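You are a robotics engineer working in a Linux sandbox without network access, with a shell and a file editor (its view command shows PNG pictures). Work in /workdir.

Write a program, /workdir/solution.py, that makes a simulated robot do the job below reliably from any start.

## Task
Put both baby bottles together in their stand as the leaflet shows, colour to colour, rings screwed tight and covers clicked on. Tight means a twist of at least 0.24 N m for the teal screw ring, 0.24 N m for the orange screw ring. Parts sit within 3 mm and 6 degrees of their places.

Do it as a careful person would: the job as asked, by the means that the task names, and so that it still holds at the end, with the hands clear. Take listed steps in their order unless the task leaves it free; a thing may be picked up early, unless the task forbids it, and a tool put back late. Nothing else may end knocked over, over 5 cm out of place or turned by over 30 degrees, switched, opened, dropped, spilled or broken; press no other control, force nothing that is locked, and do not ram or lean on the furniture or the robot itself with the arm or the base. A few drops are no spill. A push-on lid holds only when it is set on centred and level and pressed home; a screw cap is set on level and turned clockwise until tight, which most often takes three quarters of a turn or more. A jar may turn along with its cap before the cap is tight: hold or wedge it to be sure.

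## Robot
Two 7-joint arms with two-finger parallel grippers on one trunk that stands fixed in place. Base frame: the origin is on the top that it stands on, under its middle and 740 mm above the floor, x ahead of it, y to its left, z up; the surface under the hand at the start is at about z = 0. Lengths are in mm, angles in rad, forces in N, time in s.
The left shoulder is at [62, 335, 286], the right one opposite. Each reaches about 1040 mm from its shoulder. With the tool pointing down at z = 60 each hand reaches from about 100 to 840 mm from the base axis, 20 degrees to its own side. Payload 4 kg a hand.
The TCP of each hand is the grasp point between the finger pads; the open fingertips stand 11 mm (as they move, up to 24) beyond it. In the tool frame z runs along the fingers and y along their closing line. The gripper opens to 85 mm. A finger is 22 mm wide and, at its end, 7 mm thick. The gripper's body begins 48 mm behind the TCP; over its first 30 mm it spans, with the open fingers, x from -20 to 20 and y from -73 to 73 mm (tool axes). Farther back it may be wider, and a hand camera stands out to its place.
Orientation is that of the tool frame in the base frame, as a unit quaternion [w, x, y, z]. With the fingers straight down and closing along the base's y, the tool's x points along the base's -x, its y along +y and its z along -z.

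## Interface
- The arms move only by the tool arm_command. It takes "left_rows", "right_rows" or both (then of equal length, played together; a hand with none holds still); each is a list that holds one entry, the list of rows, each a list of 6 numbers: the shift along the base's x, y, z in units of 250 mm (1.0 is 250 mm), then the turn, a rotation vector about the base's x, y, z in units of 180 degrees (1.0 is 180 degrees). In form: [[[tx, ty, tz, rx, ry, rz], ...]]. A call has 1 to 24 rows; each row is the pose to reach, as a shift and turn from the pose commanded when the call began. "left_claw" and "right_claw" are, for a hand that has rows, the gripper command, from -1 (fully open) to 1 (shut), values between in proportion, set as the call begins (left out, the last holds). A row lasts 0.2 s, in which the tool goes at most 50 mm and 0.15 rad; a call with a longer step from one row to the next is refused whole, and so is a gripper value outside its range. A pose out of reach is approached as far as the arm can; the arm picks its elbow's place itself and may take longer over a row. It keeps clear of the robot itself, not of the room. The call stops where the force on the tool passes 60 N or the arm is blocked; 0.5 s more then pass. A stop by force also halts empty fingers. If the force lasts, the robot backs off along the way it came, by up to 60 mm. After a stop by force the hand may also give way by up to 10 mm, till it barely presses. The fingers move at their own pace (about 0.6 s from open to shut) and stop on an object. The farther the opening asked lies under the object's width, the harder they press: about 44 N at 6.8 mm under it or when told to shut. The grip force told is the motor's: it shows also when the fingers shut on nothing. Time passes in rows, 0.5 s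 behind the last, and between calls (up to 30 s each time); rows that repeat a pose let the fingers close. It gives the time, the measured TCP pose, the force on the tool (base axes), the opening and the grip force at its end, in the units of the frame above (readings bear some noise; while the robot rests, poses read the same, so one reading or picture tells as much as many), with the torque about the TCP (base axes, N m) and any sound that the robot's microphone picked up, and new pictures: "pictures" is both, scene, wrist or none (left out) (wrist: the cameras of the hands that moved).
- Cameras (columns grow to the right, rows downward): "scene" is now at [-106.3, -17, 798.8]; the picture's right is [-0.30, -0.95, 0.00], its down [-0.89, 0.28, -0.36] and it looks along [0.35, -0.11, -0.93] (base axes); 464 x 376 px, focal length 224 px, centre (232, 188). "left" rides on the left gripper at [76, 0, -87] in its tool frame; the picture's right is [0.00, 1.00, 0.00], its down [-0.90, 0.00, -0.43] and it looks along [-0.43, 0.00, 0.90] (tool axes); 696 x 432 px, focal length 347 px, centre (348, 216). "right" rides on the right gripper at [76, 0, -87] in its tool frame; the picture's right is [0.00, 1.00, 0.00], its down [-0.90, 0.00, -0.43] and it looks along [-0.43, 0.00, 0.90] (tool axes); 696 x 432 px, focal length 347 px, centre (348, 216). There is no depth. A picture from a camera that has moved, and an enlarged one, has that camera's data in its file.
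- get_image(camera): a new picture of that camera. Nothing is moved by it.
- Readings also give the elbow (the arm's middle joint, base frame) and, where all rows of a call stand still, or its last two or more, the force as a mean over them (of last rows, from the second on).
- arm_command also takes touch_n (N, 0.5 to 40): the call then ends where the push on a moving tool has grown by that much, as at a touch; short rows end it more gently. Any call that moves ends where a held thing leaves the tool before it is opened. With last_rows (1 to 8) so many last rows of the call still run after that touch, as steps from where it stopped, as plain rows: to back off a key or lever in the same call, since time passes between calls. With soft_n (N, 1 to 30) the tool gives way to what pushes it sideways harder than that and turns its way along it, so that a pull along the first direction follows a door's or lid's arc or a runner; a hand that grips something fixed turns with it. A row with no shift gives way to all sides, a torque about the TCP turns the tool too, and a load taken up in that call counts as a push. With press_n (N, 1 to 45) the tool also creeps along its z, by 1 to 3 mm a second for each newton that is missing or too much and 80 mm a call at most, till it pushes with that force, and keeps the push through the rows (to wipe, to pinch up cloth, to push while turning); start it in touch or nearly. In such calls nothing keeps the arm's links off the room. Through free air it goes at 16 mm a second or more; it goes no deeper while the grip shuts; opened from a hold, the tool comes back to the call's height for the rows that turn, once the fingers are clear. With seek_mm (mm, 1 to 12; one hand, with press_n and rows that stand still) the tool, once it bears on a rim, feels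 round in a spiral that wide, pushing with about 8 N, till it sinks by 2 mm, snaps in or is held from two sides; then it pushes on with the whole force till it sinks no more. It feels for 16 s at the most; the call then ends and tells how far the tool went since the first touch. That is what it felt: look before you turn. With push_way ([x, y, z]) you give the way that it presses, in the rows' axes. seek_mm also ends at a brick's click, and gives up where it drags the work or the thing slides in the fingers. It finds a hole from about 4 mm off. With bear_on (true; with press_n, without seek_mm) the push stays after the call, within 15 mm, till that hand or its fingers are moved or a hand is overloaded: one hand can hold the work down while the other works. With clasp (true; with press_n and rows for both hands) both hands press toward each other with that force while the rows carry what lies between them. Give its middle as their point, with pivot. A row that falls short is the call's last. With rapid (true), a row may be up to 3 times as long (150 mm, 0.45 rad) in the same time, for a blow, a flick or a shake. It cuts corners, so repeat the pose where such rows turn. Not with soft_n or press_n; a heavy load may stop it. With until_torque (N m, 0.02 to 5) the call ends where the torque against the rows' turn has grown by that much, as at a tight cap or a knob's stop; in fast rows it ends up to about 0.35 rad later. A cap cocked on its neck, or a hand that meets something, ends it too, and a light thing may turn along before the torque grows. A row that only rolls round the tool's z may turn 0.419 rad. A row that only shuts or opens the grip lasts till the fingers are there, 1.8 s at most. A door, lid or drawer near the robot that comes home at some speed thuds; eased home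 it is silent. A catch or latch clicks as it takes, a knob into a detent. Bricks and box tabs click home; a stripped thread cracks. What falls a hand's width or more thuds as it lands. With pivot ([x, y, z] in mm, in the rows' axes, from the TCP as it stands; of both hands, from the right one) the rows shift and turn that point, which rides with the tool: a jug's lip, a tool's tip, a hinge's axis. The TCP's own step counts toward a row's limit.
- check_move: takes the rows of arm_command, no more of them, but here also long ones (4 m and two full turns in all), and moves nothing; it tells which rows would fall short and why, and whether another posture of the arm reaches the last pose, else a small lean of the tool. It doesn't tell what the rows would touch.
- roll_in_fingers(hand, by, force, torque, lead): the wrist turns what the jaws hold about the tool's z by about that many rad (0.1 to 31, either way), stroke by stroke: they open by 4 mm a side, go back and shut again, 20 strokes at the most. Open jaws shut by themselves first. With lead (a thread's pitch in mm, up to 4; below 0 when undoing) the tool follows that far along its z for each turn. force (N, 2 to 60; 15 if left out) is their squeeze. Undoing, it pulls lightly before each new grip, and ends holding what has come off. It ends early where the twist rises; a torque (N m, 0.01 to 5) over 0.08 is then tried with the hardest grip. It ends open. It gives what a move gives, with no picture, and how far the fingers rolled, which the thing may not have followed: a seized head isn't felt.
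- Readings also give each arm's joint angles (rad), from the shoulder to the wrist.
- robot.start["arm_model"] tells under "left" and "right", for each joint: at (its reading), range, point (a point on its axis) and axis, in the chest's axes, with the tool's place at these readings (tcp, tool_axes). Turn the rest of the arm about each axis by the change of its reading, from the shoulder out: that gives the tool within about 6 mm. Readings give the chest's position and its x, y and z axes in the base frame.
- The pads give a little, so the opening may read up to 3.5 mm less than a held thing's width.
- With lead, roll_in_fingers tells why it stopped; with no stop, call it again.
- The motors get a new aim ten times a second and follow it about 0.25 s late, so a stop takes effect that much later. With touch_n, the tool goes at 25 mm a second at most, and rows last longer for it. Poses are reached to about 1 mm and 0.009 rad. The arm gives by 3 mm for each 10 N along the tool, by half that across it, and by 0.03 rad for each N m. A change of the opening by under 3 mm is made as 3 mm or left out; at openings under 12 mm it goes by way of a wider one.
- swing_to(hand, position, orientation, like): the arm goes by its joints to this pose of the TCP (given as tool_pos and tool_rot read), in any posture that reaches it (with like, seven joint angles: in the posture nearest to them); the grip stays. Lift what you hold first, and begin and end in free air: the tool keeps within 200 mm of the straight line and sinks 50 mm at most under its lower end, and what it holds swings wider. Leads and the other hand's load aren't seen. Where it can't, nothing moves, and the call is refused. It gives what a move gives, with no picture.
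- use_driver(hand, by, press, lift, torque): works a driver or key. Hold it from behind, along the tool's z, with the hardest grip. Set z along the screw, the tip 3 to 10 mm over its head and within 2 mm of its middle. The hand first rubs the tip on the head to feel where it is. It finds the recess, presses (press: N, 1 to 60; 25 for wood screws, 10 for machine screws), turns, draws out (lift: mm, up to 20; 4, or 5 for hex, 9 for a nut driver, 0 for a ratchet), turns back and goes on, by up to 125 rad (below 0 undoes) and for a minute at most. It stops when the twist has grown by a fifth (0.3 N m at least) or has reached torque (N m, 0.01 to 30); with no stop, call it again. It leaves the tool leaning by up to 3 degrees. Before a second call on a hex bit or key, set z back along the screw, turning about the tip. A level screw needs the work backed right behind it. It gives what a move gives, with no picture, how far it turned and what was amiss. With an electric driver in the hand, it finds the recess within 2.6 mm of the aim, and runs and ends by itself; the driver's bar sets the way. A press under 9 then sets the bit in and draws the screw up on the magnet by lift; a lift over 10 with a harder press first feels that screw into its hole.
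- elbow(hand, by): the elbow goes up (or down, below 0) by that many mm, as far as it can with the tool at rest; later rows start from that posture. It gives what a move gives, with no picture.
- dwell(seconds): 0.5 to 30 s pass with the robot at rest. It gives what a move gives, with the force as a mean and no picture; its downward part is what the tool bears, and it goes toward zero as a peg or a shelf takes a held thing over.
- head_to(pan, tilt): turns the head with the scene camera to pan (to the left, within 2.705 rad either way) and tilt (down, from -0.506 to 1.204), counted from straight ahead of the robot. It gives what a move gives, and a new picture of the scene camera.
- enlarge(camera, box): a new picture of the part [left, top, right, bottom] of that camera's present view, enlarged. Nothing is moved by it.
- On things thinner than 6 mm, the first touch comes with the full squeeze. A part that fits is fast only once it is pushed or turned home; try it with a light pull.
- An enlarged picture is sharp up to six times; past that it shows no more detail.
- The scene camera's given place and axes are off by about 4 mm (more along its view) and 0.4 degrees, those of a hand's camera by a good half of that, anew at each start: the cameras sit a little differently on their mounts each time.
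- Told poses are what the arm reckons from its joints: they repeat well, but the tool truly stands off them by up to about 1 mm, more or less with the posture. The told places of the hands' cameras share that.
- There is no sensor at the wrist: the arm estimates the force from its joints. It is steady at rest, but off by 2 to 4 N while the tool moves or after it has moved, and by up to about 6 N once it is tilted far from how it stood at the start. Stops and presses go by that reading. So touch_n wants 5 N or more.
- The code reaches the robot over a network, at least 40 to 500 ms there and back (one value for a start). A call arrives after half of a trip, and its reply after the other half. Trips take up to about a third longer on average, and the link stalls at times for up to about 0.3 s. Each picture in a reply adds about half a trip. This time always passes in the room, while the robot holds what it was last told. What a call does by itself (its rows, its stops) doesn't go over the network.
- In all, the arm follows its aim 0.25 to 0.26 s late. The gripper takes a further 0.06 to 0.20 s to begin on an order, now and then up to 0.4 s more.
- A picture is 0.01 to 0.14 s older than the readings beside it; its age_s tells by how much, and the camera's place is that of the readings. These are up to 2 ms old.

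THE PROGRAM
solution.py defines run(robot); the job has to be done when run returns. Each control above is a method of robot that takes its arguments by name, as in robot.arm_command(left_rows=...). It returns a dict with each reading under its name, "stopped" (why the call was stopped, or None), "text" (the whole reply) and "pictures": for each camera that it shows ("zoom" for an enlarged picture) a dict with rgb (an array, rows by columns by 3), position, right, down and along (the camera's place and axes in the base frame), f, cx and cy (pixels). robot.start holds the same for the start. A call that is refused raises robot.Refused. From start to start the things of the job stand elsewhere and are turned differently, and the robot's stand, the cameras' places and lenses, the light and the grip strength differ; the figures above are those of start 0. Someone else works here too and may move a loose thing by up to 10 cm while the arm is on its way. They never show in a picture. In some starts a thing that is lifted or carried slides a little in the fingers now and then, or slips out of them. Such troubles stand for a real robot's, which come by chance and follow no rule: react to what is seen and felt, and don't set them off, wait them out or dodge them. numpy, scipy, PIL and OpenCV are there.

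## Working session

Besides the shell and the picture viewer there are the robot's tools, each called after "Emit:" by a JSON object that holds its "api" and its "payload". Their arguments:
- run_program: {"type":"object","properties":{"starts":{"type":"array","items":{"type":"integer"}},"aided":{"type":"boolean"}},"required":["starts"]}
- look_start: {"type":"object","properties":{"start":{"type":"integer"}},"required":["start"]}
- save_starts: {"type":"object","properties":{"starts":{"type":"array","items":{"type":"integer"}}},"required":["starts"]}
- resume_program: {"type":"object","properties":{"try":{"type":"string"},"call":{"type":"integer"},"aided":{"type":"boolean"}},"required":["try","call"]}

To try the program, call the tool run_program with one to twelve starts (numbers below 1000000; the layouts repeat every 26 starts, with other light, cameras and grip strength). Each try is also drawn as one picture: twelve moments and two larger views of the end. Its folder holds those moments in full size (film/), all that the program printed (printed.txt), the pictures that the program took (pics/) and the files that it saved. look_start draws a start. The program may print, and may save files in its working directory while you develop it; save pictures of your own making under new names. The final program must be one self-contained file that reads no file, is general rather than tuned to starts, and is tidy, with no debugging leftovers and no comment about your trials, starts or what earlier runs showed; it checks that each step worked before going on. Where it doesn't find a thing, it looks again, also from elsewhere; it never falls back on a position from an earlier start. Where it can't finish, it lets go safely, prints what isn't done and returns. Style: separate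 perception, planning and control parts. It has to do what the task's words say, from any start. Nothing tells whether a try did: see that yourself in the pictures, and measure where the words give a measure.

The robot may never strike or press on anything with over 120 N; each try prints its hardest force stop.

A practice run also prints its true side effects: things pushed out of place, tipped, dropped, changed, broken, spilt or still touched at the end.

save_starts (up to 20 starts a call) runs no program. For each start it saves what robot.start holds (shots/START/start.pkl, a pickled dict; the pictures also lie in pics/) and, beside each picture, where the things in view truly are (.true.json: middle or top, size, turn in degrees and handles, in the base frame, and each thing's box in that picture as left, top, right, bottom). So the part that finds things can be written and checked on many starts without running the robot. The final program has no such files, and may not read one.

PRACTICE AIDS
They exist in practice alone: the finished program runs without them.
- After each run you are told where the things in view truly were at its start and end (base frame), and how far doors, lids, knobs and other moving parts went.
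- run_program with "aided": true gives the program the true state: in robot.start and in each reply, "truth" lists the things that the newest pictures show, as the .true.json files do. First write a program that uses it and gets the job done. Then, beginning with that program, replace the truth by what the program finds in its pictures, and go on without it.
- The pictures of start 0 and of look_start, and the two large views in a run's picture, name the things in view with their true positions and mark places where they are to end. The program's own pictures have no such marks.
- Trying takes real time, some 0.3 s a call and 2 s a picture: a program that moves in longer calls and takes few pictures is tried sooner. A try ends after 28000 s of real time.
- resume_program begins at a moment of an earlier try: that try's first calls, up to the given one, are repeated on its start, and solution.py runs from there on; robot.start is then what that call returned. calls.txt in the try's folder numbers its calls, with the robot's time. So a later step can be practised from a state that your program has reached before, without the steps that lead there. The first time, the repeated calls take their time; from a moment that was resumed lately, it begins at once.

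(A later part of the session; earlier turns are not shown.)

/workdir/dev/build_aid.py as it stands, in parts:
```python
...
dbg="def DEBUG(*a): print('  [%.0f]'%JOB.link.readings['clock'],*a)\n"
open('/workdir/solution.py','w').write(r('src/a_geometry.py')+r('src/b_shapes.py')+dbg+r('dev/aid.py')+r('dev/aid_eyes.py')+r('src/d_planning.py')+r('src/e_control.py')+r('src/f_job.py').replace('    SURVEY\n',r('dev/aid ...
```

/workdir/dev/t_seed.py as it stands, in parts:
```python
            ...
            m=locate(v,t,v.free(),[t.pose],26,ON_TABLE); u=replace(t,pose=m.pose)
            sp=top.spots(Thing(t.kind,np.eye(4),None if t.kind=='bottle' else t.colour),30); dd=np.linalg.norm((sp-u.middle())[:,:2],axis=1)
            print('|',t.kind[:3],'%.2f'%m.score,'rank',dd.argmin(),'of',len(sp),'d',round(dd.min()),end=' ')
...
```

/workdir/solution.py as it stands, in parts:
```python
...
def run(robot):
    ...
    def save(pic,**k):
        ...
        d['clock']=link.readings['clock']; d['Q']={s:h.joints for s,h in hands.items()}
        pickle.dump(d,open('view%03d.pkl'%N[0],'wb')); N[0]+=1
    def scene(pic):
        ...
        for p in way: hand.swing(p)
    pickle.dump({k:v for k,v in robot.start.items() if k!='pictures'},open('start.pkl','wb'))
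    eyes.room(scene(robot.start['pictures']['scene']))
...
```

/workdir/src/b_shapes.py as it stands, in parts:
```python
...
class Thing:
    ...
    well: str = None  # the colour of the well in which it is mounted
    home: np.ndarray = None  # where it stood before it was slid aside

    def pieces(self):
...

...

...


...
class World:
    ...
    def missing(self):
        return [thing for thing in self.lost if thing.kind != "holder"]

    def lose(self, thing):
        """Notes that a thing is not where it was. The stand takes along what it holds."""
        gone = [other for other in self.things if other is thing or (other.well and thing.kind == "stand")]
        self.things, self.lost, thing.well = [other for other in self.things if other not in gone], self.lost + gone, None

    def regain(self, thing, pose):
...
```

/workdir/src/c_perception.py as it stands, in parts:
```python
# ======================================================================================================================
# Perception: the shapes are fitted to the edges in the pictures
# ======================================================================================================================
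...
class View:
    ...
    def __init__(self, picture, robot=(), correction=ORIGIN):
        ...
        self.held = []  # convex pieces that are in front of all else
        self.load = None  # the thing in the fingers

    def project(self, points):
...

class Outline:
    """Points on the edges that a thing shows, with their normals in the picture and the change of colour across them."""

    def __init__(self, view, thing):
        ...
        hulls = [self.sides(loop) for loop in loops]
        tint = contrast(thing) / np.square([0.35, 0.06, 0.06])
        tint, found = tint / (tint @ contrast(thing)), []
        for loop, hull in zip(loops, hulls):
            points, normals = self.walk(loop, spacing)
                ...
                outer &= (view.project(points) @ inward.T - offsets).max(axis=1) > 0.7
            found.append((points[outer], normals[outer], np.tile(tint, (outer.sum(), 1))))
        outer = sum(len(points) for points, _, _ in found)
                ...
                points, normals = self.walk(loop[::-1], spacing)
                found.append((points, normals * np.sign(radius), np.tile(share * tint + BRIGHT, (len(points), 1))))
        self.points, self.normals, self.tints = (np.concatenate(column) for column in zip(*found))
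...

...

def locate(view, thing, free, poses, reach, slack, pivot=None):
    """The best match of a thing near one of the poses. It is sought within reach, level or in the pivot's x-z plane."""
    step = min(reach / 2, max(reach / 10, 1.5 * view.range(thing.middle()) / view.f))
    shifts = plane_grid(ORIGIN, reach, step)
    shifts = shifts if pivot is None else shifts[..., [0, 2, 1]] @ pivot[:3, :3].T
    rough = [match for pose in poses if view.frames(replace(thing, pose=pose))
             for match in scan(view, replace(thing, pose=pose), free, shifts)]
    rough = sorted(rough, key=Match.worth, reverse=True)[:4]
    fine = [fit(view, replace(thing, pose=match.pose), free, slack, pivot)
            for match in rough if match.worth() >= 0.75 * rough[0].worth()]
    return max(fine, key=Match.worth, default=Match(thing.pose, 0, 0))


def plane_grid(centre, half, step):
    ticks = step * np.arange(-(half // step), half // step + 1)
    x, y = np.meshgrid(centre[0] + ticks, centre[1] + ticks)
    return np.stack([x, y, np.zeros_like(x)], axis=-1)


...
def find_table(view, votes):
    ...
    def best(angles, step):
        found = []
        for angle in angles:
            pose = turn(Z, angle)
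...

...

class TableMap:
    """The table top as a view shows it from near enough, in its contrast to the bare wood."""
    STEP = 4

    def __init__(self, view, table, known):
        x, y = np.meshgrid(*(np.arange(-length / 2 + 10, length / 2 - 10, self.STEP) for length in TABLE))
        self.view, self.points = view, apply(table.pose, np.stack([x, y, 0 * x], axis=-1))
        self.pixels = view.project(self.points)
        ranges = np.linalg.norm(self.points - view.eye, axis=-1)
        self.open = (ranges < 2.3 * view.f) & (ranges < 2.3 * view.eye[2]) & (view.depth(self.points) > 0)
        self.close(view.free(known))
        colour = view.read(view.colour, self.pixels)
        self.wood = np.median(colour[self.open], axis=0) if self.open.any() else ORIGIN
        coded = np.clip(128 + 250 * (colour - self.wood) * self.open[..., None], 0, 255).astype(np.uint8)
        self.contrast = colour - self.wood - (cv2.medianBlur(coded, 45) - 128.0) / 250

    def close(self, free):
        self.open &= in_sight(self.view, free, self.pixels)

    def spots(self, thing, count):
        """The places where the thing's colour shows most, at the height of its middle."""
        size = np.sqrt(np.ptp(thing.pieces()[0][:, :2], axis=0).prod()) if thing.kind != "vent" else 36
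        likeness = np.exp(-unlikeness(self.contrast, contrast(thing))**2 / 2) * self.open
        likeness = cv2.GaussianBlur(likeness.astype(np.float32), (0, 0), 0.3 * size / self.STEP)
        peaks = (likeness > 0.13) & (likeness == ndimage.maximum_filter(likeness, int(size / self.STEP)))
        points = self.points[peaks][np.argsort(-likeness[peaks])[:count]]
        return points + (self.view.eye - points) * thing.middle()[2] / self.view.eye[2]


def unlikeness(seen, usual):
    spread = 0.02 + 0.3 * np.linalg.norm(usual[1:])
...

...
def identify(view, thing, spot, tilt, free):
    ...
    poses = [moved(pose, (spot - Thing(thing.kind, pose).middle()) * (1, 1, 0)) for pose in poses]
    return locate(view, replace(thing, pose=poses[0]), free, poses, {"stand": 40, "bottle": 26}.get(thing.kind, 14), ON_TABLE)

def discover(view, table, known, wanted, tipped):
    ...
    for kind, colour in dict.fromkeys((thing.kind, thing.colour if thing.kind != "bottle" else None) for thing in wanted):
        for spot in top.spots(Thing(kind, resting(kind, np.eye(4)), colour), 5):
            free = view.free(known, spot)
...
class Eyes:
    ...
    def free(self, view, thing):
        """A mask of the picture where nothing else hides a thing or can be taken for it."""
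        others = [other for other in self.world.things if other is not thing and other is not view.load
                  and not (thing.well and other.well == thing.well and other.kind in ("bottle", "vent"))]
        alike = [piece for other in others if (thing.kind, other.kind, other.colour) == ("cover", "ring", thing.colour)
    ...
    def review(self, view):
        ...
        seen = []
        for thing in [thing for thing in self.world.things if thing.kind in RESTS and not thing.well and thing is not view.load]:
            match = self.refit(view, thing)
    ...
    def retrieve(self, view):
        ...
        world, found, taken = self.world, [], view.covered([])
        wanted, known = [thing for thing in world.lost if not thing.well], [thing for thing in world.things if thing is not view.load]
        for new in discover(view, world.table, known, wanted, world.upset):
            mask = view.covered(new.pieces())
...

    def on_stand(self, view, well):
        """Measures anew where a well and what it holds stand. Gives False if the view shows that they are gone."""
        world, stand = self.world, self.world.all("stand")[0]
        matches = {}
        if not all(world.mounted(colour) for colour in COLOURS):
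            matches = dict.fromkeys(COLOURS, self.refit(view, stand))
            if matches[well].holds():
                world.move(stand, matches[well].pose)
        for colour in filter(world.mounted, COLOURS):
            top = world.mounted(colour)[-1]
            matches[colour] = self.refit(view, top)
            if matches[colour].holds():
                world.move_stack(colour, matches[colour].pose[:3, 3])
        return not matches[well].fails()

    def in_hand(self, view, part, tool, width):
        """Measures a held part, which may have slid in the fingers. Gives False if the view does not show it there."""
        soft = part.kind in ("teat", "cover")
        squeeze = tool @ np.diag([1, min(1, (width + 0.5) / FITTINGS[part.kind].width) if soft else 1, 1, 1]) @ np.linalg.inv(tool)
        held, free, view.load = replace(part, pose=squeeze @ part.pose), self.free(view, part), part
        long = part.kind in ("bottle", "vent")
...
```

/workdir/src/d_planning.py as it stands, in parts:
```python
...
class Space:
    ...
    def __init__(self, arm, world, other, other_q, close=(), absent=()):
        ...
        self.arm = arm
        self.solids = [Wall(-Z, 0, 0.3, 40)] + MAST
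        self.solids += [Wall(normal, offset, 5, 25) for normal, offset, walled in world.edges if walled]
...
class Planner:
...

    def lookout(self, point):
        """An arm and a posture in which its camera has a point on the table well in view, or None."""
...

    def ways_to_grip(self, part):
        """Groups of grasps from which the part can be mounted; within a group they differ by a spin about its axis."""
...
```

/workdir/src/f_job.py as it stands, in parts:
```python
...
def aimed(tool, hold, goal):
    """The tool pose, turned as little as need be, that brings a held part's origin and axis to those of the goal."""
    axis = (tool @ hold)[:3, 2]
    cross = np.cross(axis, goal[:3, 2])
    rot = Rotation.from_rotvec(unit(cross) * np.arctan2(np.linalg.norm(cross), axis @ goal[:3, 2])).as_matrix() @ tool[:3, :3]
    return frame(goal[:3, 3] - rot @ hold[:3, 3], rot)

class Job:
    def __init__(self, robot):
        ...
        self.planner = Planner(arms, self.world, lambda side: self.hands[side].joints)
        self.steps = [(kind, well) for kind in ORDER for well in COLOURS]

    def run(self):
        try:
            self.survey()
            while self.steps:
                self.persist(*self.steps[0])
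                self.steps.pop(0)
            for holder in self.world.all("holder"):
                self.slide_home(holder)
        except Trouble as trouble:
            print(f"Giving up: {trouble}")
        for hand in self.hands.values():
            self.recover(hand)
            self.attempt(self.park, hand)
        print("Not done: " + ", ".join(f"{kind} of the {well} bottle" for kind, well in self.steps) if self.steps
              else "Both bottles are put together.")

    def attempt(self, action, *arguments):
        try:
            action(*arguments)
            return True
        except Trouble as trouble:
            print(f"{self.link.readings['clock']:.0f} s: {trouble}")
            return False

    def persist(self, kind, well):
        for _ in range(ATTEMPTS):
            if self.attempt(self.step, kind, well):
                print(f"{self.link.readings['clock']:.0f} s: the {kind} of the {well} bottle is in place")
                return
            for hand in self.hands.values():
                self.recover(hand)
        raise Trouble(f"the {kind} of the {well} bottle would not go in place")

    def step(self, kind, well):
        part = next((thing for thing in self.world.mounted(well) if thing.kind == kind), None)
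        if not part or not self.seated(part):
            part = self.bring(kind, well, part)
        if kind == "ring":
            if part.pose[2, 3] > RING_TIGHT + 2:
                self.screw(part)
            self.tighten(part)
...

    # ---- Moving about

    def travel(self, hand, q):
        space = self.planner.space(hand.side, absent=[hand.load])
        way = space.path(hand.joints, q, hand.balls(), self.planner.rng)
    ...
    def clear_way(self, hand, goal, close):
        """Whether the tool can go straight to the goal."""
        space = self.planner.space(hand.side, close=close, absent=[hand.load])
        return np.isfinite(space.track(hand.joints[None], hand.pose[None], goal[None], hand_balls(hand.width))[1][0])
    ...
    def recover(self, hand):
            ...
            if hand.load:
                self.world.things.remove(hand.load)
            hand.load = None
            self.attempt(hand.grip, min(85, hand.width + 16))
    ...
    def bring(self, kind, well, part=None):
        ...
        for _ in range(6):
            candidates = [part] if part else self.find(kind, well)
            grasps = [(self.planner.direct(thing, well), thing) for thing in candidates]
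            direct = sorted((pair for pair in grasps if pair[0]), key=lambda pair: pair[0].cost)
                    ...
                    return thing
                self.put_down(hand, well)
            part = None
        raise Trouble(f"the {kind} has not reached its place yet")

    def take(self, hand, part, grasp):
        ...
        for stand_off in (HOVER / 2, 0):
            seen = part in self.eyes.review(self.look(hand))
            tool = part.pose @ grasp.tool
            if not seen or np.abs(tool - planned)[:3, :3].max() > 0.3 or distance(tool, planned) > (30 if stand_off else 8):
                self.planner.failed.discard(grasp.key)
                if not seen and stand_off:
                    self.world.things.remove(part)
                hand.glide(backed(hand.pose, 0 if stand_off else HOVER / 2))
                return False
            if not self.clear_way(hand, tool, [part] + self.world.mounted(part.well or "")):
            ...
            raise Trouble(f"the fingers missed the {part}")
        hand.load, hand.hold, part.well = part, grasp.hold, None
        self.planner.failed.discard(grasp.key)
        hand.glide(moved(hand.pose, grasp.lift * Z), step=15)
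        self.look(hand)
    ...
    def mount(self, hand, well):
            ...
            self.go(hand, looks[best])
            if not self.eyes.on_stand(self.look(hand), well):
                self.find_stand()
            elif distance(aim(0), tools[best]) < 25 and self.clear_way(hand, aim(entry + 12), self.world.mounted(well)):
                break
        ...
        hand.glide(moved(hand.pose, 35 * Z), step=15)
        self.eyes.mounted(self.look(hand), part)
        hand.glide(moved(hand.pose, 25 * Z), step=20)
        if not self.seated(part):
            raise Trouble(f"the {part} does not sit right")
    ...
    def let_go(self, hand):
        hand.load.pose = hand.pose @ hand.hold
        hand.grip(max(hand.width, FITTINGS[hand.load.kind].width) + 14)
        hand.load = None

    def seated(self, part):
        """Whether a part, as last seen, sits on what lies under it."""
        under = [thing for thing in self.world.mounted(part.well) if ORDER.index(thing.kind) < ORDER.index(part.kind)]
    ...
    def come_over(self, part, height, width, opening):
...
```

```bash
cd /workdir; python - <<'EOF'
s=open('src/c_perception.py').read()
a=s.index('class TableMap:'); b=s.index('def unlikeness(')
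s=s[:a]+'''class TableMap:
    """The table top as a view shows it from near enough, in its contrast to the bare wood."""
    STEP = 4

    def __init__(self, view, table, known):
        x, y = np.meshgrid(*(np.arange(-length / 2 + 10, length / 2 - 10, self.STEP) for length in TABLE))
        self.view, self.points = view, apply(table.pose, np.stack([x, y, 0 * x], axis=-1))
        pixels, ranges = view.project(self.points), np.linalg.norm(self.points - view.eye, axis=-1)
        self.open = (ranges < 2.3 * min(view.f, view.eye[2])) & in_sight(view, view.free(known), pixels)
        colour = view.read(view.colour, pixels)
        self.wood = np.median(colour[self.open], axis=0) if self.open.any() else ORIGIN
        self.contrast = colour - self.wood

    def smoothed(self, values, size):
        sums, weights = (cv2.GaussianBlur((image * self.open).astype(np.float32), (0, 0), size / self.STEP) for image in (values, 1))
        return sums / (weights + 0.05)

    def spots(self, thing):
        """The places where the thing's colour stands out most from what is round it, at the height of its middle."""
        size = min(np.ptp(np.concatenate(SHAPES[thing.kind]), axis=0)[:2])
        shade = np.clip(self.contrast @ tint(thing), -1.5, 1.5) * (unlikeness(self.contrast, contrast(thing)) < 4)
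        relief = (self.smoothed(shade, 0.3 * size) - self.smoothed(shade, size)) * self.open
        peaks = (relief > 0.13) & (relief == ndimage.maximum_filter(relief, int(size / self.STEP)))
        points = self.points[peaks][np.argsort(-relief[peaks])[:10]]
        return points + (self.view.eye - points) * thing.middle()[2] / self.view.eye[2]


'''+s[b:]
s=s.replace('''class Outline:''','''def tint(thing):
    """The weights that make a change of colour 1 if it is the thing's contrast."""
    weights = contrast(thing) / np.square([0.35, 0.06, 0.06])
    return weights / (weights @ contrast(thing))


class Outline:''')
s=s.replace('''        tint = contrast(thing) / np.square([0.35, 0.06, 0.06])
        tint, found = tint / (tint @ contrast(thing)), []
''','''        found = []
''').replace("np.tile(tint, (outer.sum(), 1))","np.tile(tint(thing), (outer.sum(), 1))").replace("share * tint + BRIGHT","share * tint(thing) + BRIGHT")
s=s.replace("top.spots(Thing(kind, resting(kind, np.eye(4)), colour), 5)","top.spots(Thing(kind, resting(kind, np.eye(4)), colour))")
a=s.index('def locate('); b=s.index('def plane_grid(')
s=s[:a]+'''def locate(view, thing, free, poses, reach, slack, pivot=None):
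    """The best match of a thing near one of the poses. It is sought within reach, level or in the pivot's x-z plane."""
    pixel = view.range(Thing(thing.kind, poses[0]).middle()) / view.f
    poses = [pose for pose in poses if view.frames(Thing(thing.kind, pose))]
    while poses and reach > 2.2 * pixel:
        step = max(reach / 7.01, min(1.5 * pixel, reach / 2.01))
        shifts = plane_grid(ORIGIN, reach, step)
        shifts = shifts if pivot is None else shifts[..., [0, 2, 1]] @ pivot[:3, :3].T
        rough = [match for pose in poses for match in scan(view, replace(thing, pose=pose), free, shifts)]
        rough = sorted(rough, key=Match.worth, reverse=True)[:4]
        poses, reach = [match.pose for match in rough if match.worth() >= 0.8 * rough[0].worth()], step
    return max((fit(view, replace(thing, pose=pose), free, slack, pivot) for pose in poses), key=Match.worth,
               default=Match(thing.pose, 0, 0))


'''+s[b:]
s=s.replace('''{"stand": 40, "bottle": 26}.get(thing.kind, 14)''','''max(20, 0.3 * np.ptp(np.concatenate(SHAPES[thing.kind]), axis=0).max())''')
open('src/c_perception.py','w').write(s)
EOF
sed -i 's/else t.colour),30); dd=/else t.colour)); dd=/' dev/t_seed.py; cd dev;  OMP_NUM_THREADS=1 python t_seed.py; cd ..; OMP_NUM_THREADS=1 python dev/t_disc.py 025_start{52..63} | sed 's/np.float64//g'
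```

```text
52 | bot 0.70 rank 1 of 10 d 11 | bot 0.64 rank 2 of 10 d 10 | cov 0.95 rank 0 of 10 d 8 
53 | bot 0.84 rank 2 of 10 d 21 | bot 0.75 rank 5 of 10 d 35 | cov 0.69 rank 0 of 10 d 19 
54 | bot 0.91 rank 6 of 10 d 2 | bot 0.73 rank 3 of 10 d 41 | cov 0.74 rank 0 of 10 d 27 
55 | bot 0.83 rank 4 of 10 d 17 | bot 0.74 rank 6 of 10 d 16 | cov 0.73 rank 0 of 10 d 24 
56 | bot 0.87 rank 2 of 10 d 3 | bot 0.81 rank 3 of 10 d 17 | cov 0.79 rank 0 of 10 d 24 
57 | bot 0.68 rank 1 of 10 d 168 | bot 0.74 rank 2 of 10 d 22 | cov 0.81 rank 0 of 10 d 22 
58 | bot 0.82 rank 6 of 10 d 24 | bot 0.58 rank 9 of 10 d 181 | cov 1.00 rank 0 of 10 d 12 
59 | bot 0.56 rank 1 of 10 d 126 | bot 0.74 rank 9 of 10 d 5 | cov 1.00 rank 0 of 10 d 15 
60 | bot 0.65 rank 7 of 10 d 23 | bot 0.52 rank 5 of 10 d 112 | cov 1.00 rank 0 of 10 d 12 
61 | bot 0.66 rank 1 of 10 d 22 | bot 0.77 rank 9 of 10 d 15 | cov 1.00 rank 0 of 10 d 16 
62 | bot 0.87 rank 5 of 10 d 1 | bot 0.76 rank 4 of 10 d 21 | cov 0.78 rank 0 of 10 d 30 
63 | bot 0.82 rank 2 of 10 d 22 | bot 0.74 rank 3 of 10 d 24 | cov 0.74 rank 0 of 10 d 28 
[('ends', (-1.09))] 2 025_start52 6.6 missed [] false [] wrong [] maxerr 9.2
[('ends', (-0.97))] 0 025_start53 6.9 missed [] false [] wrong [] maxerr 13.3
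[('ends', (1.0))] 0 025_start54 8.0 missed [] false [] wrong [] maxerr 17.4
[] 0 025_start55 7.7 missed [] false [] wrong [('stand', 'stand')] maxerr 16.2
[('ends', (0.95))] 0 025_start56 8.0 missed [] false [] wrong [] maxerr 12.2
[('ends', (-0.87))] 0 025_start57 6.7 missed [] false [] wrong [] maxerr 15.4
[('ends', (-0.5))] 0 025_start58 6.3 missed [] false [('holder', [140.0, 32.0], 0.0), ('holder', [861.0, 33.0], 0.0)] wrong [] maxerr 8.4
[('ends', (0.69))] 0 025_start59 6.3 missed [] false [] wrong [] maxerr 7.8
[] 0 025_start60 5.6 missed [] false [] wrong [] maxerr 8.8
[] 1 025_start61 5.2 missed [('holder', [960.0, 25.0])] false [] wrong [('stand', 'stand')] maxerr 19.6
[('ends', (-0.71))] 0 025_start62 8.3 missed [] false [] wrong [] maxerr 12.1
[] 0 025_start63 6.0 missed [] false [] wrong [('stand', 'stand')] maxerr 18.4
('bottle', None) TRUE 0.62/1.0 0.62/0.8 0.63/1.0 0.64/1.8 maxcol 1.8 | FALSE 0.64/0.6 0.28/1.7 -0.23/5.6 | tipped 
('cover', 'orange') TRUE 0.70/0.8 0.70/0.5 0.71/0.5 0.73/0.3 maxcol 1.5 | FALSE 0.36/1.8 0.26/3.5 0.26/1.9 0.13/5.0 | tipped 
('cover', 'teal') TRUE 0.82/0.2 0.90/0.1 0.92/0.1 0.93/0.1 maxcol 0.9 | FALSE 0.86/1.5 0.85/1.5 0.74/1.7 0.72/1.6 | tipped 
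('holder', None) TRUE 0.51/1.1 0.61/1.3 0.91/0.7 0.93/0.8 maxcol 1.3 | FALSE 1.00/0.6 0.96/0.9 0.72/0.7 0.70/1.1 | tipped 
('ring', 'orange') TRUE 0.89/1.3 0.94/0.2 0.95/1.0 0.97/1.0 maxcol 1.3 | FALSE  | tipped 
('ring', 'teal') TRUE 0.94/0.9 0.98/0.9 0.99/0.8 1.00/0.6 maxcol 0.9 | FALSE  | tipped 
('stand', None) TRUE 0.78/0.2 0.81/0.5 0.81/0.2 0.82/0.2 maxcol 0.7 | FALSE  | tipped 
('teat', None) TRUE 0.96/1.0 0.96/1.0 0.96/1.0 0.96/1.0 maxcol 1.0 | FALSE 0.22/2.3 0.13/3.8 0.08/3.8 0.07/3.1 | tipped 
('vent', None) TRUE 0.92/1.2 0.93/0.2 0.97/0.4 0.98/0.6 maxcol 1.2 | FALSE 0.15/2.7 0.15/2.9 0.15/2.9 0.13/3.1 | tipped 
```

```bash
cd /workdir; python - <<'EOF'
import re
s=open('src/c_perception.py').read()
s=s.replace("        self.load = None  # the thing in the fingers\n","")
s=s.replace('''if other is not thing and other is not view.load
                  and not (''','''if other is not thing
                  and not (''')
s=s.replace(" and not thing.well and thing is not view.load]:"," and not thing.well]:")
s=s.replace('''        wanted, known = [thing for thing in world.lost if not thing.well], [thing for thing in world.things if thing is not view.load]
        for new in discover(view, world.table, known, wanted, world.upset):''','''        wanted = [thing for thing in world.lost if not thing.well]
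        for new in discover(view, world.table, world.things, wanted, world.upset):''')
s=s.replace("held, free, view.load = replace(part, pose=squeeze @ part.pose), self.free(view, part), part","held, free = replace(part, pose=squeeze @ part.pose), self.free(view, part)")
a=s.index('    def on_stand('); b=s.index('    def in_hand(')
s=s[:a]+'''    def on_stand(self, view, well):
        """Measures anew where a well and what it holds stand. Gives False if the view shows that something is gone."""
        world, stand = self.world, self.world.all("stand")[0]
        base = self.refit(view, stand)
        if base.holds() and (distance(base.pose, stand.pose) > 5 or not world.mounted(well)):
            world.move(stand, base.pose)
        tops = {colour: self.refit(view, world.mounted(colour)[-1]) for colour in COLOURS if world.mounted(colour)}
        for colour, match in tops.items():
            if match.holds():
                world.move_stack(colour, match.pose[:3, 3])
        if tops.get(well, base).fails():
            world.lose(world.mounted(well)[-1] if base.holds() else stand)
            self.review(view)
            return False
        return True

'''+s[b:]
open('src/c_perception.py','w').write(s)

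s=open('src/b_shapes.py').read()
s=s.replace('''    home: np.ndarray = None  # where it stood before it was slid aside
''','''    done: bool = False  # whether it is mounted for good
    home: np.ndarray = None  # where it stood before it was slid aside
''')
s=s.replace('''return [thing for thing in self.lost if thing.kind != "holder"]''','''return [thing for thing in self.lost if thing.kind != "holder" and not thing.well]''')
s=s.replace('''        gone = [other for other in self.things if other is thing or (other.well and thing.kind == "stand")]
        self.things, self.lost, thing.well = [other for other in self.things if other not in gone], self.lost + gone, None
''','''        gone = [thing] + [other for other in self.things if other.well and thing.kind == "stand"]
        self.things, self.lost = [other for other in self.things if other not in gone], self.lost + gone
        thing.well, thing.done = None, False
''')
s=s.replace('''    def lose(self''','''    def open_steps(self):
        done = {(thing.kind, thing.well) for thing in self.things + self.lost if thing.done}
        return [(kind, well) for kind in ORDER for well in COLOURS if (kind, well) not in done]

    def lose(self''')
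open('src/b_shapes.py','w').write(s)

s=open('src/d_planning.py').read()
s=s.replace("Wall(-Z, 0, 0.3, 40)","Wall(-Z, 0, 0.3, 120)")
a=s.index('    def lookout(self'); b=s.index('    def ways_to_grip(')
s=s[:a]+'''    def lookouts(self, side, point, stand_off):
        """Postures in which a hand points at a place on the table, with their costs, the best first."""
        for lean in (0, 0.45, 0.9):
            tools = frame(point * (1, 1, 0)) @ turn(Z, SPINS) @ turn(Y, lean) @ DOWN @ frame(-stand_off * Z)
            _, cost, (q,) = self.free_space(side).options(tools, hand_balls(85), [[]])
            if len(q):
                return sorted(zip(cost + self.effort(side, q) + 3 * lean, q), key=lambda option: option[0])
        return []

    def lookout(self, point):
        """An arm and a posture in which its camera has a place on the table well in view, or None."""
        found = [(cost, side, q) for side in self.arms for cost, q in self.lookouts(side, point, 250)[:1]]
        return min(found, key=lambda option: option[0])[1:] if found else None

    def roll_overs(self, side):
        """Crisp things, each with postures in which the hand points at it and which differ by a roll of the wrist."""
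        found, space = [], self.free_space(side)
        for thing in self.world.all("ring") + self.world.all("teat"):
            for cost, q in self.lookouts(side, thing.middle(), 145)[:1]:
                rolled = np.c_[np.tile(q[:6], (21, 1)), np.linspace(2, -2, 21) * (1 if q[6] > 0 else -1)]
                if space.spare(rolled, hand_balls(85)).min() > 12:
                    found.append((cost + (thing.kind != "ring"), thing, rolled[::10]))
        return [option[1:] for option in sorted(found, key=lambda option: option[0])]

'''+s[b:]
open('src/d_planning.py','w').write(s)

s=open('src/f_job.py').read()
s=s.replace('''    axis = (tool @ hold)[:3, 2]
    cross = np.cross(axis, goal[:3, 2])
    rot = Rotation.from_rotvec(unit(cross) * np.arctan2(np.linalg.norm(cross), axis @ goal[:3, 2])).as_matrix() @ tool[:3, :3]
''','''    rot = rot_between((tool @ hold)[:3, 2], goal[:3, 2]) @ tool[:3, :3]
''')
a=s.index('        self.steps = ['); b=s.index('    # ---- Moving about')
s=s[:a]+'''
    def run(self):
        if self.attempt(self.survey):
            self.assemble()
        for holder in self.world.all("holder"):
            self.attempt(self.slide_home, holder)
        for hand in self.hands.values():
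            self.recover(hand)
            self.attempt(self.park, hand)
        left = [f"the {kind} of the {well} bottle" for kind, well in self.world.open_steps()]
        print("Not done: " + ", ".join(left) if left else "Both bottles are put together.")

    def report(self, text):
        print(f"{self.link.readings['clock']:.0f} s: {text}")

    def attempt(self, action, *arguments):
        try:
            action(*arguments)
            return True
        except Trouble as trouble:
            self.report(trouble)
            return False

    def assemble(self):
        tried = []
        while (steps := self.world.open_steps()) and tried.count(steps[0]) < ATTEMPTS:
            tried.append(steps[0])
            if not self.attempt(self.step, *steps[0]):
                self.world.upset = True
                for hand in self.hands.values():
                    self.recover(hand)

    def step(self, kind, well):
        self.search()
        part = next((thing for thing in self.world.mounted(well) if thing.kind == kind), None)
        if not part or not self.seated(part):
            part = self.bring(kind, well, part)
        if kind == "ring":
            if part.pose[2, 3] > RING_TIGHT + 2:
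                self.screw(part)
            self.tighten(part)
        if kind == "cover":
            self.click(part)
        part.done = True
        self.report(f"the {kind} of the {well} bottle is in place")

    # ---- Looking

    def robot_pieces(self, hands=True):
        return MAST_PIECES + [piece for hand in self.hands.values() for piece in hand.arm.pieces(hand.joints)[:None if hands else -4]]

    def look(self, hand):
        """A view from a hand's camera, in which the hand's load is measured anew."""
        view = self.eyes.hand_view(self.link.picture(hand.side), self.robot_pieces(False), hand.side, hand.pose, hand.width)
        if hand.load:
            hand.load.pose = hand.pose @ hand.hold
            if not self.eyes.in_hand(view, hand.load, hand.pose, hand.width):
                raise Trouble(f"the {hand.load} is no longer in the {hand.side} hand")
            hand.hold = np.linalg.inv(hand.pose) @ hand.load.pose
        return view

    def overview(self):
        """Goes over the table with the head's camera. Gives the things that it shows."""
        for hand in self.hands.values():
            self.park(hand)
        view = View(self.link.picture("scene"), self.robot_pieces())
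        if not self.world.all("stand"):
            self.eyes.room(view)
        tiles = [self.link.picture("scene", window) for window in windows(view, self.world.table)]
        return self.eyes.review(View(mosaic(tiles), view.robot))

    def look_at(self, place):
        lookout = self.planner.lookout(place)
        if lookout:
            self.go(self.hands[lookout[0]], lookout[1])
            self.eyes.review(self.look(self.hands[lookout[0]]))

    def look_round(self, places):
        for place in places:
            if self.world.missing():
                self.attempt(self.look_at, place)

    def sweep(self):
        """Goes over the table with the hands' cameras for as long as anything is missing."""
        places = apply(self.world.table.pose, box((-450, -150, 150, 450), (-260, 0, 260), (0,)))
        for thing in self.world.missing()[:1]:
            self.look_round(sorted(places, key=lambda place: np.linalg.norm(place - thing.middle())))
        if self.world.missing():
            raise Trouble("not found: " + ", ".join(map(str, self.world.missing())))

    def survey(self):
        self.eyes.room(View(self.link.readings["pictures"]["scene"], self.robot_pieces()))
        self.overview()
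        self.sweep()
        for hand in self.hands.values():
            any(self.attempt(self.calibrate, hand, *option) for option in self.planner.roll_overs(hand.side))
        self.search()
        self.look_at(self.world.all("stand")[0].middle())

    def calibrate(self, hand, thing, postures):
        views, tools = [], []
        for q in postures:
            self.go(hand, q)
            views.append(self.look(hand))
            tools.append(hand.pose)
        self.eyes.review(views[0])
        if not self.eyes.calibrate(hand.side, thing, views, tools):
            raise Trouble(f"the {hand.side} camera's views of the {thing} do not agree")

    def search(self):
        """Finds again what is missing. What the head's camera finds is checked from close by."""
        self.look_round([thing.middle() for thing in self.world.missing()])
        sought = self.world.missing()
        if sought:
            glimpsed = [thing for thing in self.overview() if thing in sought]
            for thing in glimpsed:
                self.world.lose(thing)
            self.look_round([thing.middle() for thing in glimpsed])
            self.sweep()

'''+s[b:]
s=s.replace("self.planner.space(hand.side, absent=[hand.load])","self.planner.space(hand.side)").replace("close=close, absent=[hand.load])","close=close)")
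s=s.replace("                self.world.things.remove(hand.load)\n","                self.world.lose(hand.load)\n")
s=s.replace('''            candidates = [part] if part else self.find(kind, well)
''','''            self.search()
            candidates = [part] if part and part.well else self.world.loose(kind, well)
''').replace('''                self.put_down(hand, well)
            part = None
''','''                self.put_down(hand, well)
''')
s=s.replace('''            seen = part in self.eyes.review(self.look(hand))
''','''            view = self.look(hand)
            seen = part in self.eyes.review(view) or (part.well and self.eyes.set_on(view, part))
''').replace('''                self.planner.failed.discard(grasp.key)
                if not seen and stand_off:
                    self.world.things.remove(part)
                hand.glide(backed(hand.pose, 0 if stand_off else HOVER / 2))
''','''                if seen:
                    self.planner.failed.discard(grasp.key)
                hand.glide(backed(hand.pose, 0 if stand_off else HOVER / 2))
''').replace('''        hand.load, hand.hold, part.well = part, grasp.hold, None
''','''        hand.load, hand.hold, part.well = part, grasp.hold, None
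        self.world.things.remove(part)
''')
s=s.replace('''            if not self.eyes.on_stand(self.look(hand), well):
                self.find_stand()
            elif distance(''','''            self.check_stand(hand, well)
            if distance(''')
s=s.replace('''            self.eyes.on_stand(self.look(hand), well)
            hand.settle(aim(height))''','''            self.check_stand(hand, well)
            hand.settle(aim(height))''')
s=s.replace('''        self.eyes.mounted(self.look(hand), part)
        hand.glide(moved(hand.pose, 25 * Z), step=20)
        if not self.seated(part):''','''        if not self.eyes.set_on(self.look(hand), part):
            self.world.lose(part)
        hand.glide(moved(hand.pose, 25 * Z), step=20)
        if not self.seated(part):''')
s=s.replace('''        hand.grip(max(hand.width, FITTINGS[hand.load.kind].width) + 14)
        hand.load = None
''','''        hand.grip(max(hand.width, FITTINGS[hand.load.kind].width) + 14)
        self.world.things.append(hand.load)
        hand.load = None
''')
s=s.replace('''        under = [thing for thing in self.world.mounted(part.well) if''','''        if not part.well:
            return False
        under = [thing for thing in self.world.mounted(part.well) if''')
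s=s.replace('''            if not self.eyes.on_stand(self.look(hand), part.well):
                self.find_stand()
                continue
''','''            self.check_stand(hand, part.well)
''')
s=s.replace("        self.eyes.mounted(self.look(hand), ring)\n","        self.eyes.set_on(self.look(hand), ring)\n")
s=s.replace('''        if not self.eyes.on_stand(self.look(hand), thing.well) or np.linalg.norm(thing.pose[:3, 3] - before) > 10:
''','''        self.check_stand(hand, thing.well)
        if np.linalg.norm(thing.pose[:3, 3] - before) > 10:
''')
s=s.replace('''    # ---- Moving about''','''    def check_stand(self, hand, well):
        """Measures a well and what it holds from where a hand is."""
        if not self.eyes.on_stand(self.look(hand), well):
            raise Trouble(f"the stand or the top of its {well} bottle is not where it was")

    # ---- Moving about''')
open('src/f_job.py','w').write(s)
EOF
cat > dev/debug.py <<'EOF'
import pickle,inspect
LOG=[];SEEN=[];JOB=None;NV=[0]
def DEBUG(*a): print('  [%.0f]'%JOB.link.readings['clock'],*a)
def _flush():
    if SEEN: print('     v%d'%(NV[0]-1),' '.join(str(x).replace('np.float64','').replace('np.float32','').replace('np.True_','T').replace('np.False_','F').replace("'",'').replace(', ',',').replace('None,','') for x in SEEN if len(x)!=5 or x[3]>0.2)); SEEN.clear()
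    for t,m,u,c,me in LOG:
        if me>0.5: print('     cand',t,t.middle()[:2].round(),u,'%.2f %.2f c%.1f m%.2f'%(m.score,m.shown,c,me))
    LOG.clear()
def _save(pic,**k):
    _flush()
    d={a:b for a,b in pic.items() if a!='rgb'}; d['png']=cv2.imencode('.png',pic['rgb'])[1]; d.update(k); d['truth']=JOB.link.readings.get('truth')
    d['things']=[(t.kind,t.colour,t.well,t.pose) for t in JOB.world.things]; d['lost']=[(t.kind,t.colour,t.well,t.pose) for t in JOB.world.lost]
    d['clock']=JOB.link.readings['clock']; d['Q']={s:h.joints for s,h in JOB.hands.items()}; d['table']=JOB.world.table and JOB.world.table.pose; d['upset']=JOB.world.upset
    pickle.dump(d,open('view%03d.pkl'%NV[0],'wb')); NV[0]+=1
_look,_mosaic,_init,_report=Job.look,mosaic,Job.__init__,Job.report
def look(self,hand):
    real=self.link.picture; st=inspect.stack(); where=st[1].function if st[1].function not in('check_stand','attempt') else st[2].function
    def picture(cam):
        p=real(cam); _save(p,side=hand.side,tool=hand.pose,width=hand.width,load=hand.load and (hand.load.kind,hand.load.colour),hold=hand.hold,where=where,corr=self.eyes.corrections[hand.side]); SEEN.append('%s:%s@%.0f'%(where,hand.side[0],self.link.readings['clock'])); return p
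    self.link.picture=picture
    try: return _look(self,hand)
    finally: self.link.picture=real
def mosaic(tiles):
    m=_mosaic(tiles); _save(m,where='mosaic'); return m
def init(self,robot):
    global JOB; JOB=self; _init(self,robot); pickle.dump({k:v for k,v in robot.start.items() if k!='pictures'},open('start.pkl','wb'))
def report(self,text): _flush(); _report(self,text)
Job.look,Job.__init__,Job.report=look,init,report
EOF
cat > dev/build.sh <<'EOF'
cd /workdir; cat src/[a-f]_*.py dev/debug.py > solution.py; python -m pyflakes solution.py 2>/dev/null; python -c "import solution"
EOF
sh dev/build.sh
```

```text
(no output)
```

Emit:
{"api": "run_program", "payload": {"starts": [3], "aided": true}}

```text
start 3: the program crashed; ended at 98 s after 57 calls; force stops 0; side effects: none; picture: runs/026_start3/film.png
truly, at the start (base frame, mm): bottle stand middle [610.0, -57.0, 17.0], turned 176.0 degrees; teal star bottle middle [482.0, -317.0, 53.0], turned 173.0 degrees; vent tube middle [337.0, -57.0, 12.0], turned 32.0 degrees; bottle teat middle [305.0, -182.0, 18.0], turned 45.0 degrees; orange star bottle middle [594.0, -171.0, 53.0], turned -109.0 degrees; vent tube middle [720.0, -227.0, 12.0], turned -31.0 degrees; bottle teat middle [821.0, -108.0, 18.0], turned -100.0 degrees; teal screw ring middle [493.0, -195.0, 10.0], turned -31.0 degrees; teal bottle cover middle [444.0, 32.0, 24.0], turned 173.0 degrees; orange screw ring middle [1001.0, -168.0, 10.0], turned 48.0 degrees; orange bottle cover middle [599.0, 51.0, 24.0], turned 17.0 degrees; bottle leaflet middle [721.0, 231.0, 133.0], turned 3.0 degrees; tube holder middle [240.0, -25.0, 33.0], turned -90.0 degrees
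truly, at the end (base frame, mm): bottle stand middle [610.0, -57.0, 17.0], turned 176.0 degrees; teal star bottle middle [682.0, -174.0, 27.0], turned 77.0 degrees; vent tube middle [337.0, -57.0, 12.0], turned 32.0 degrees; bottle teat middle [305.0, -182.0, 18.0], turned 45.0 degrees; orange star bottle middle [594.0, -172.0, 53.0], turned -109.0 degrees; vent tube middle [720.0, -227.0, 12.0], turned -31.0 degrees; bottle teat middle [821.0, -108.0, 18.0], turned -100.0 degrees; teal screw ring middle [493.0, -195.0, 10.0], turned -31.0 degrees; teal bottle cover middle [444.0, 32.0, 24.0], turned 173.0 degrees; orange bottle cover middle [599.0, 51.0, 24.0], turned 17.0 degrees; bottle leaflet middle [721.0, 231.0, 133.0], turned 3.0 degrees; tube holder middle [960.0, -25.0, 33.0], turned -90.0 degrees
t recent call last):
  File "solution.py", line 1513, in attempt
    action(*arguments)
    ~~~~~~^^^^^^^^^^^^
  File "solution.py", line 1532, in step
    part = self.bring(kind, well, part)
  File "solution.py", line 1688, in bring
    if direct and self.mount(hand, well):
                  ~~~~~~~~~~^^^^^^^^^^^^
  File "solution.py", line 1767, in mount
    raise Trouble(f"the {part} does not sit right")
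<run_path>.Trouble: the teal bottle does not sit right

During handling of the above exception, another exception occurred:

Traceback (most recent call last):
  File "solution.py", line 1942, in run
    Job(robot).run()
    ~~~~~~~~~~~~~~^^
  File "solution.py", line 1499, in run
    self.assemble()
    ~~~~~~~~~~~~~^^
  File "solution.py", line 1523, in assemble
    if not self.attempt(self.step, *steps[0]):
           ~~~~~~~~~~~~^^^^^^^^^^^^^^^^^^^^^^
  File "solution.py", line 1516, in attempt
    self.report(trouble)
    ~~~~~~~~~~~^^^^^^^^^
  File "solution.py", line 1969, in report
    def report(self,text): _flush(); _report(self,text)
                           ~~~~~~^^
  File "solution.py", line 1947, in _flush
    if SEEN: print('     v%d'%(NV[0]-1),' '.join(str(x).replace('np.float64','').replace('np.float32','').replace('np.True_','T').replace('np.False_','F').replace("'",'').replace(', ',',').replace('None,','') for x in SEEN if len(x)!=5 or x[3]>0.2)); SEEN.clear()
                                        ~~~~~~~~^^^^^^^^^^^^^^^^^^^^^^^^^^^^^^^^^^^^^^^^^^^^^^^^^^^^^^^^^^^^^^^^^^^^^^^^^^^^^^^^^^^^^^^^^^^^^^^^^^^^^^^^^^^^^^^^^^^^^^^^^^^^^^^^^^^^^^^^^^^^^^^^^^^^^^^^^^^^^^^^^^^^^^^^^^^^^^^^^^^^^^^^^^^^^^^^^^^^^^^^
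  File "solution.py", line 1947, in <genexpr>
    if SEEN: print('     v%d'%(NV[0]-1),' '.join(str(x).replace('np.float64','').replace('np.float32','').replace('np.True_','T').replace('np.False_','F').replace("'",'').replace(', ',',').replace('None,','') for x in SEEN if len(x)!=5 or x[3]>0.2)); SEEN.clear()
                                                                                                                                                                                                                                               ^^^^^^^^
TypeError: '>' not supported between instances of 'list' and 'float'
```

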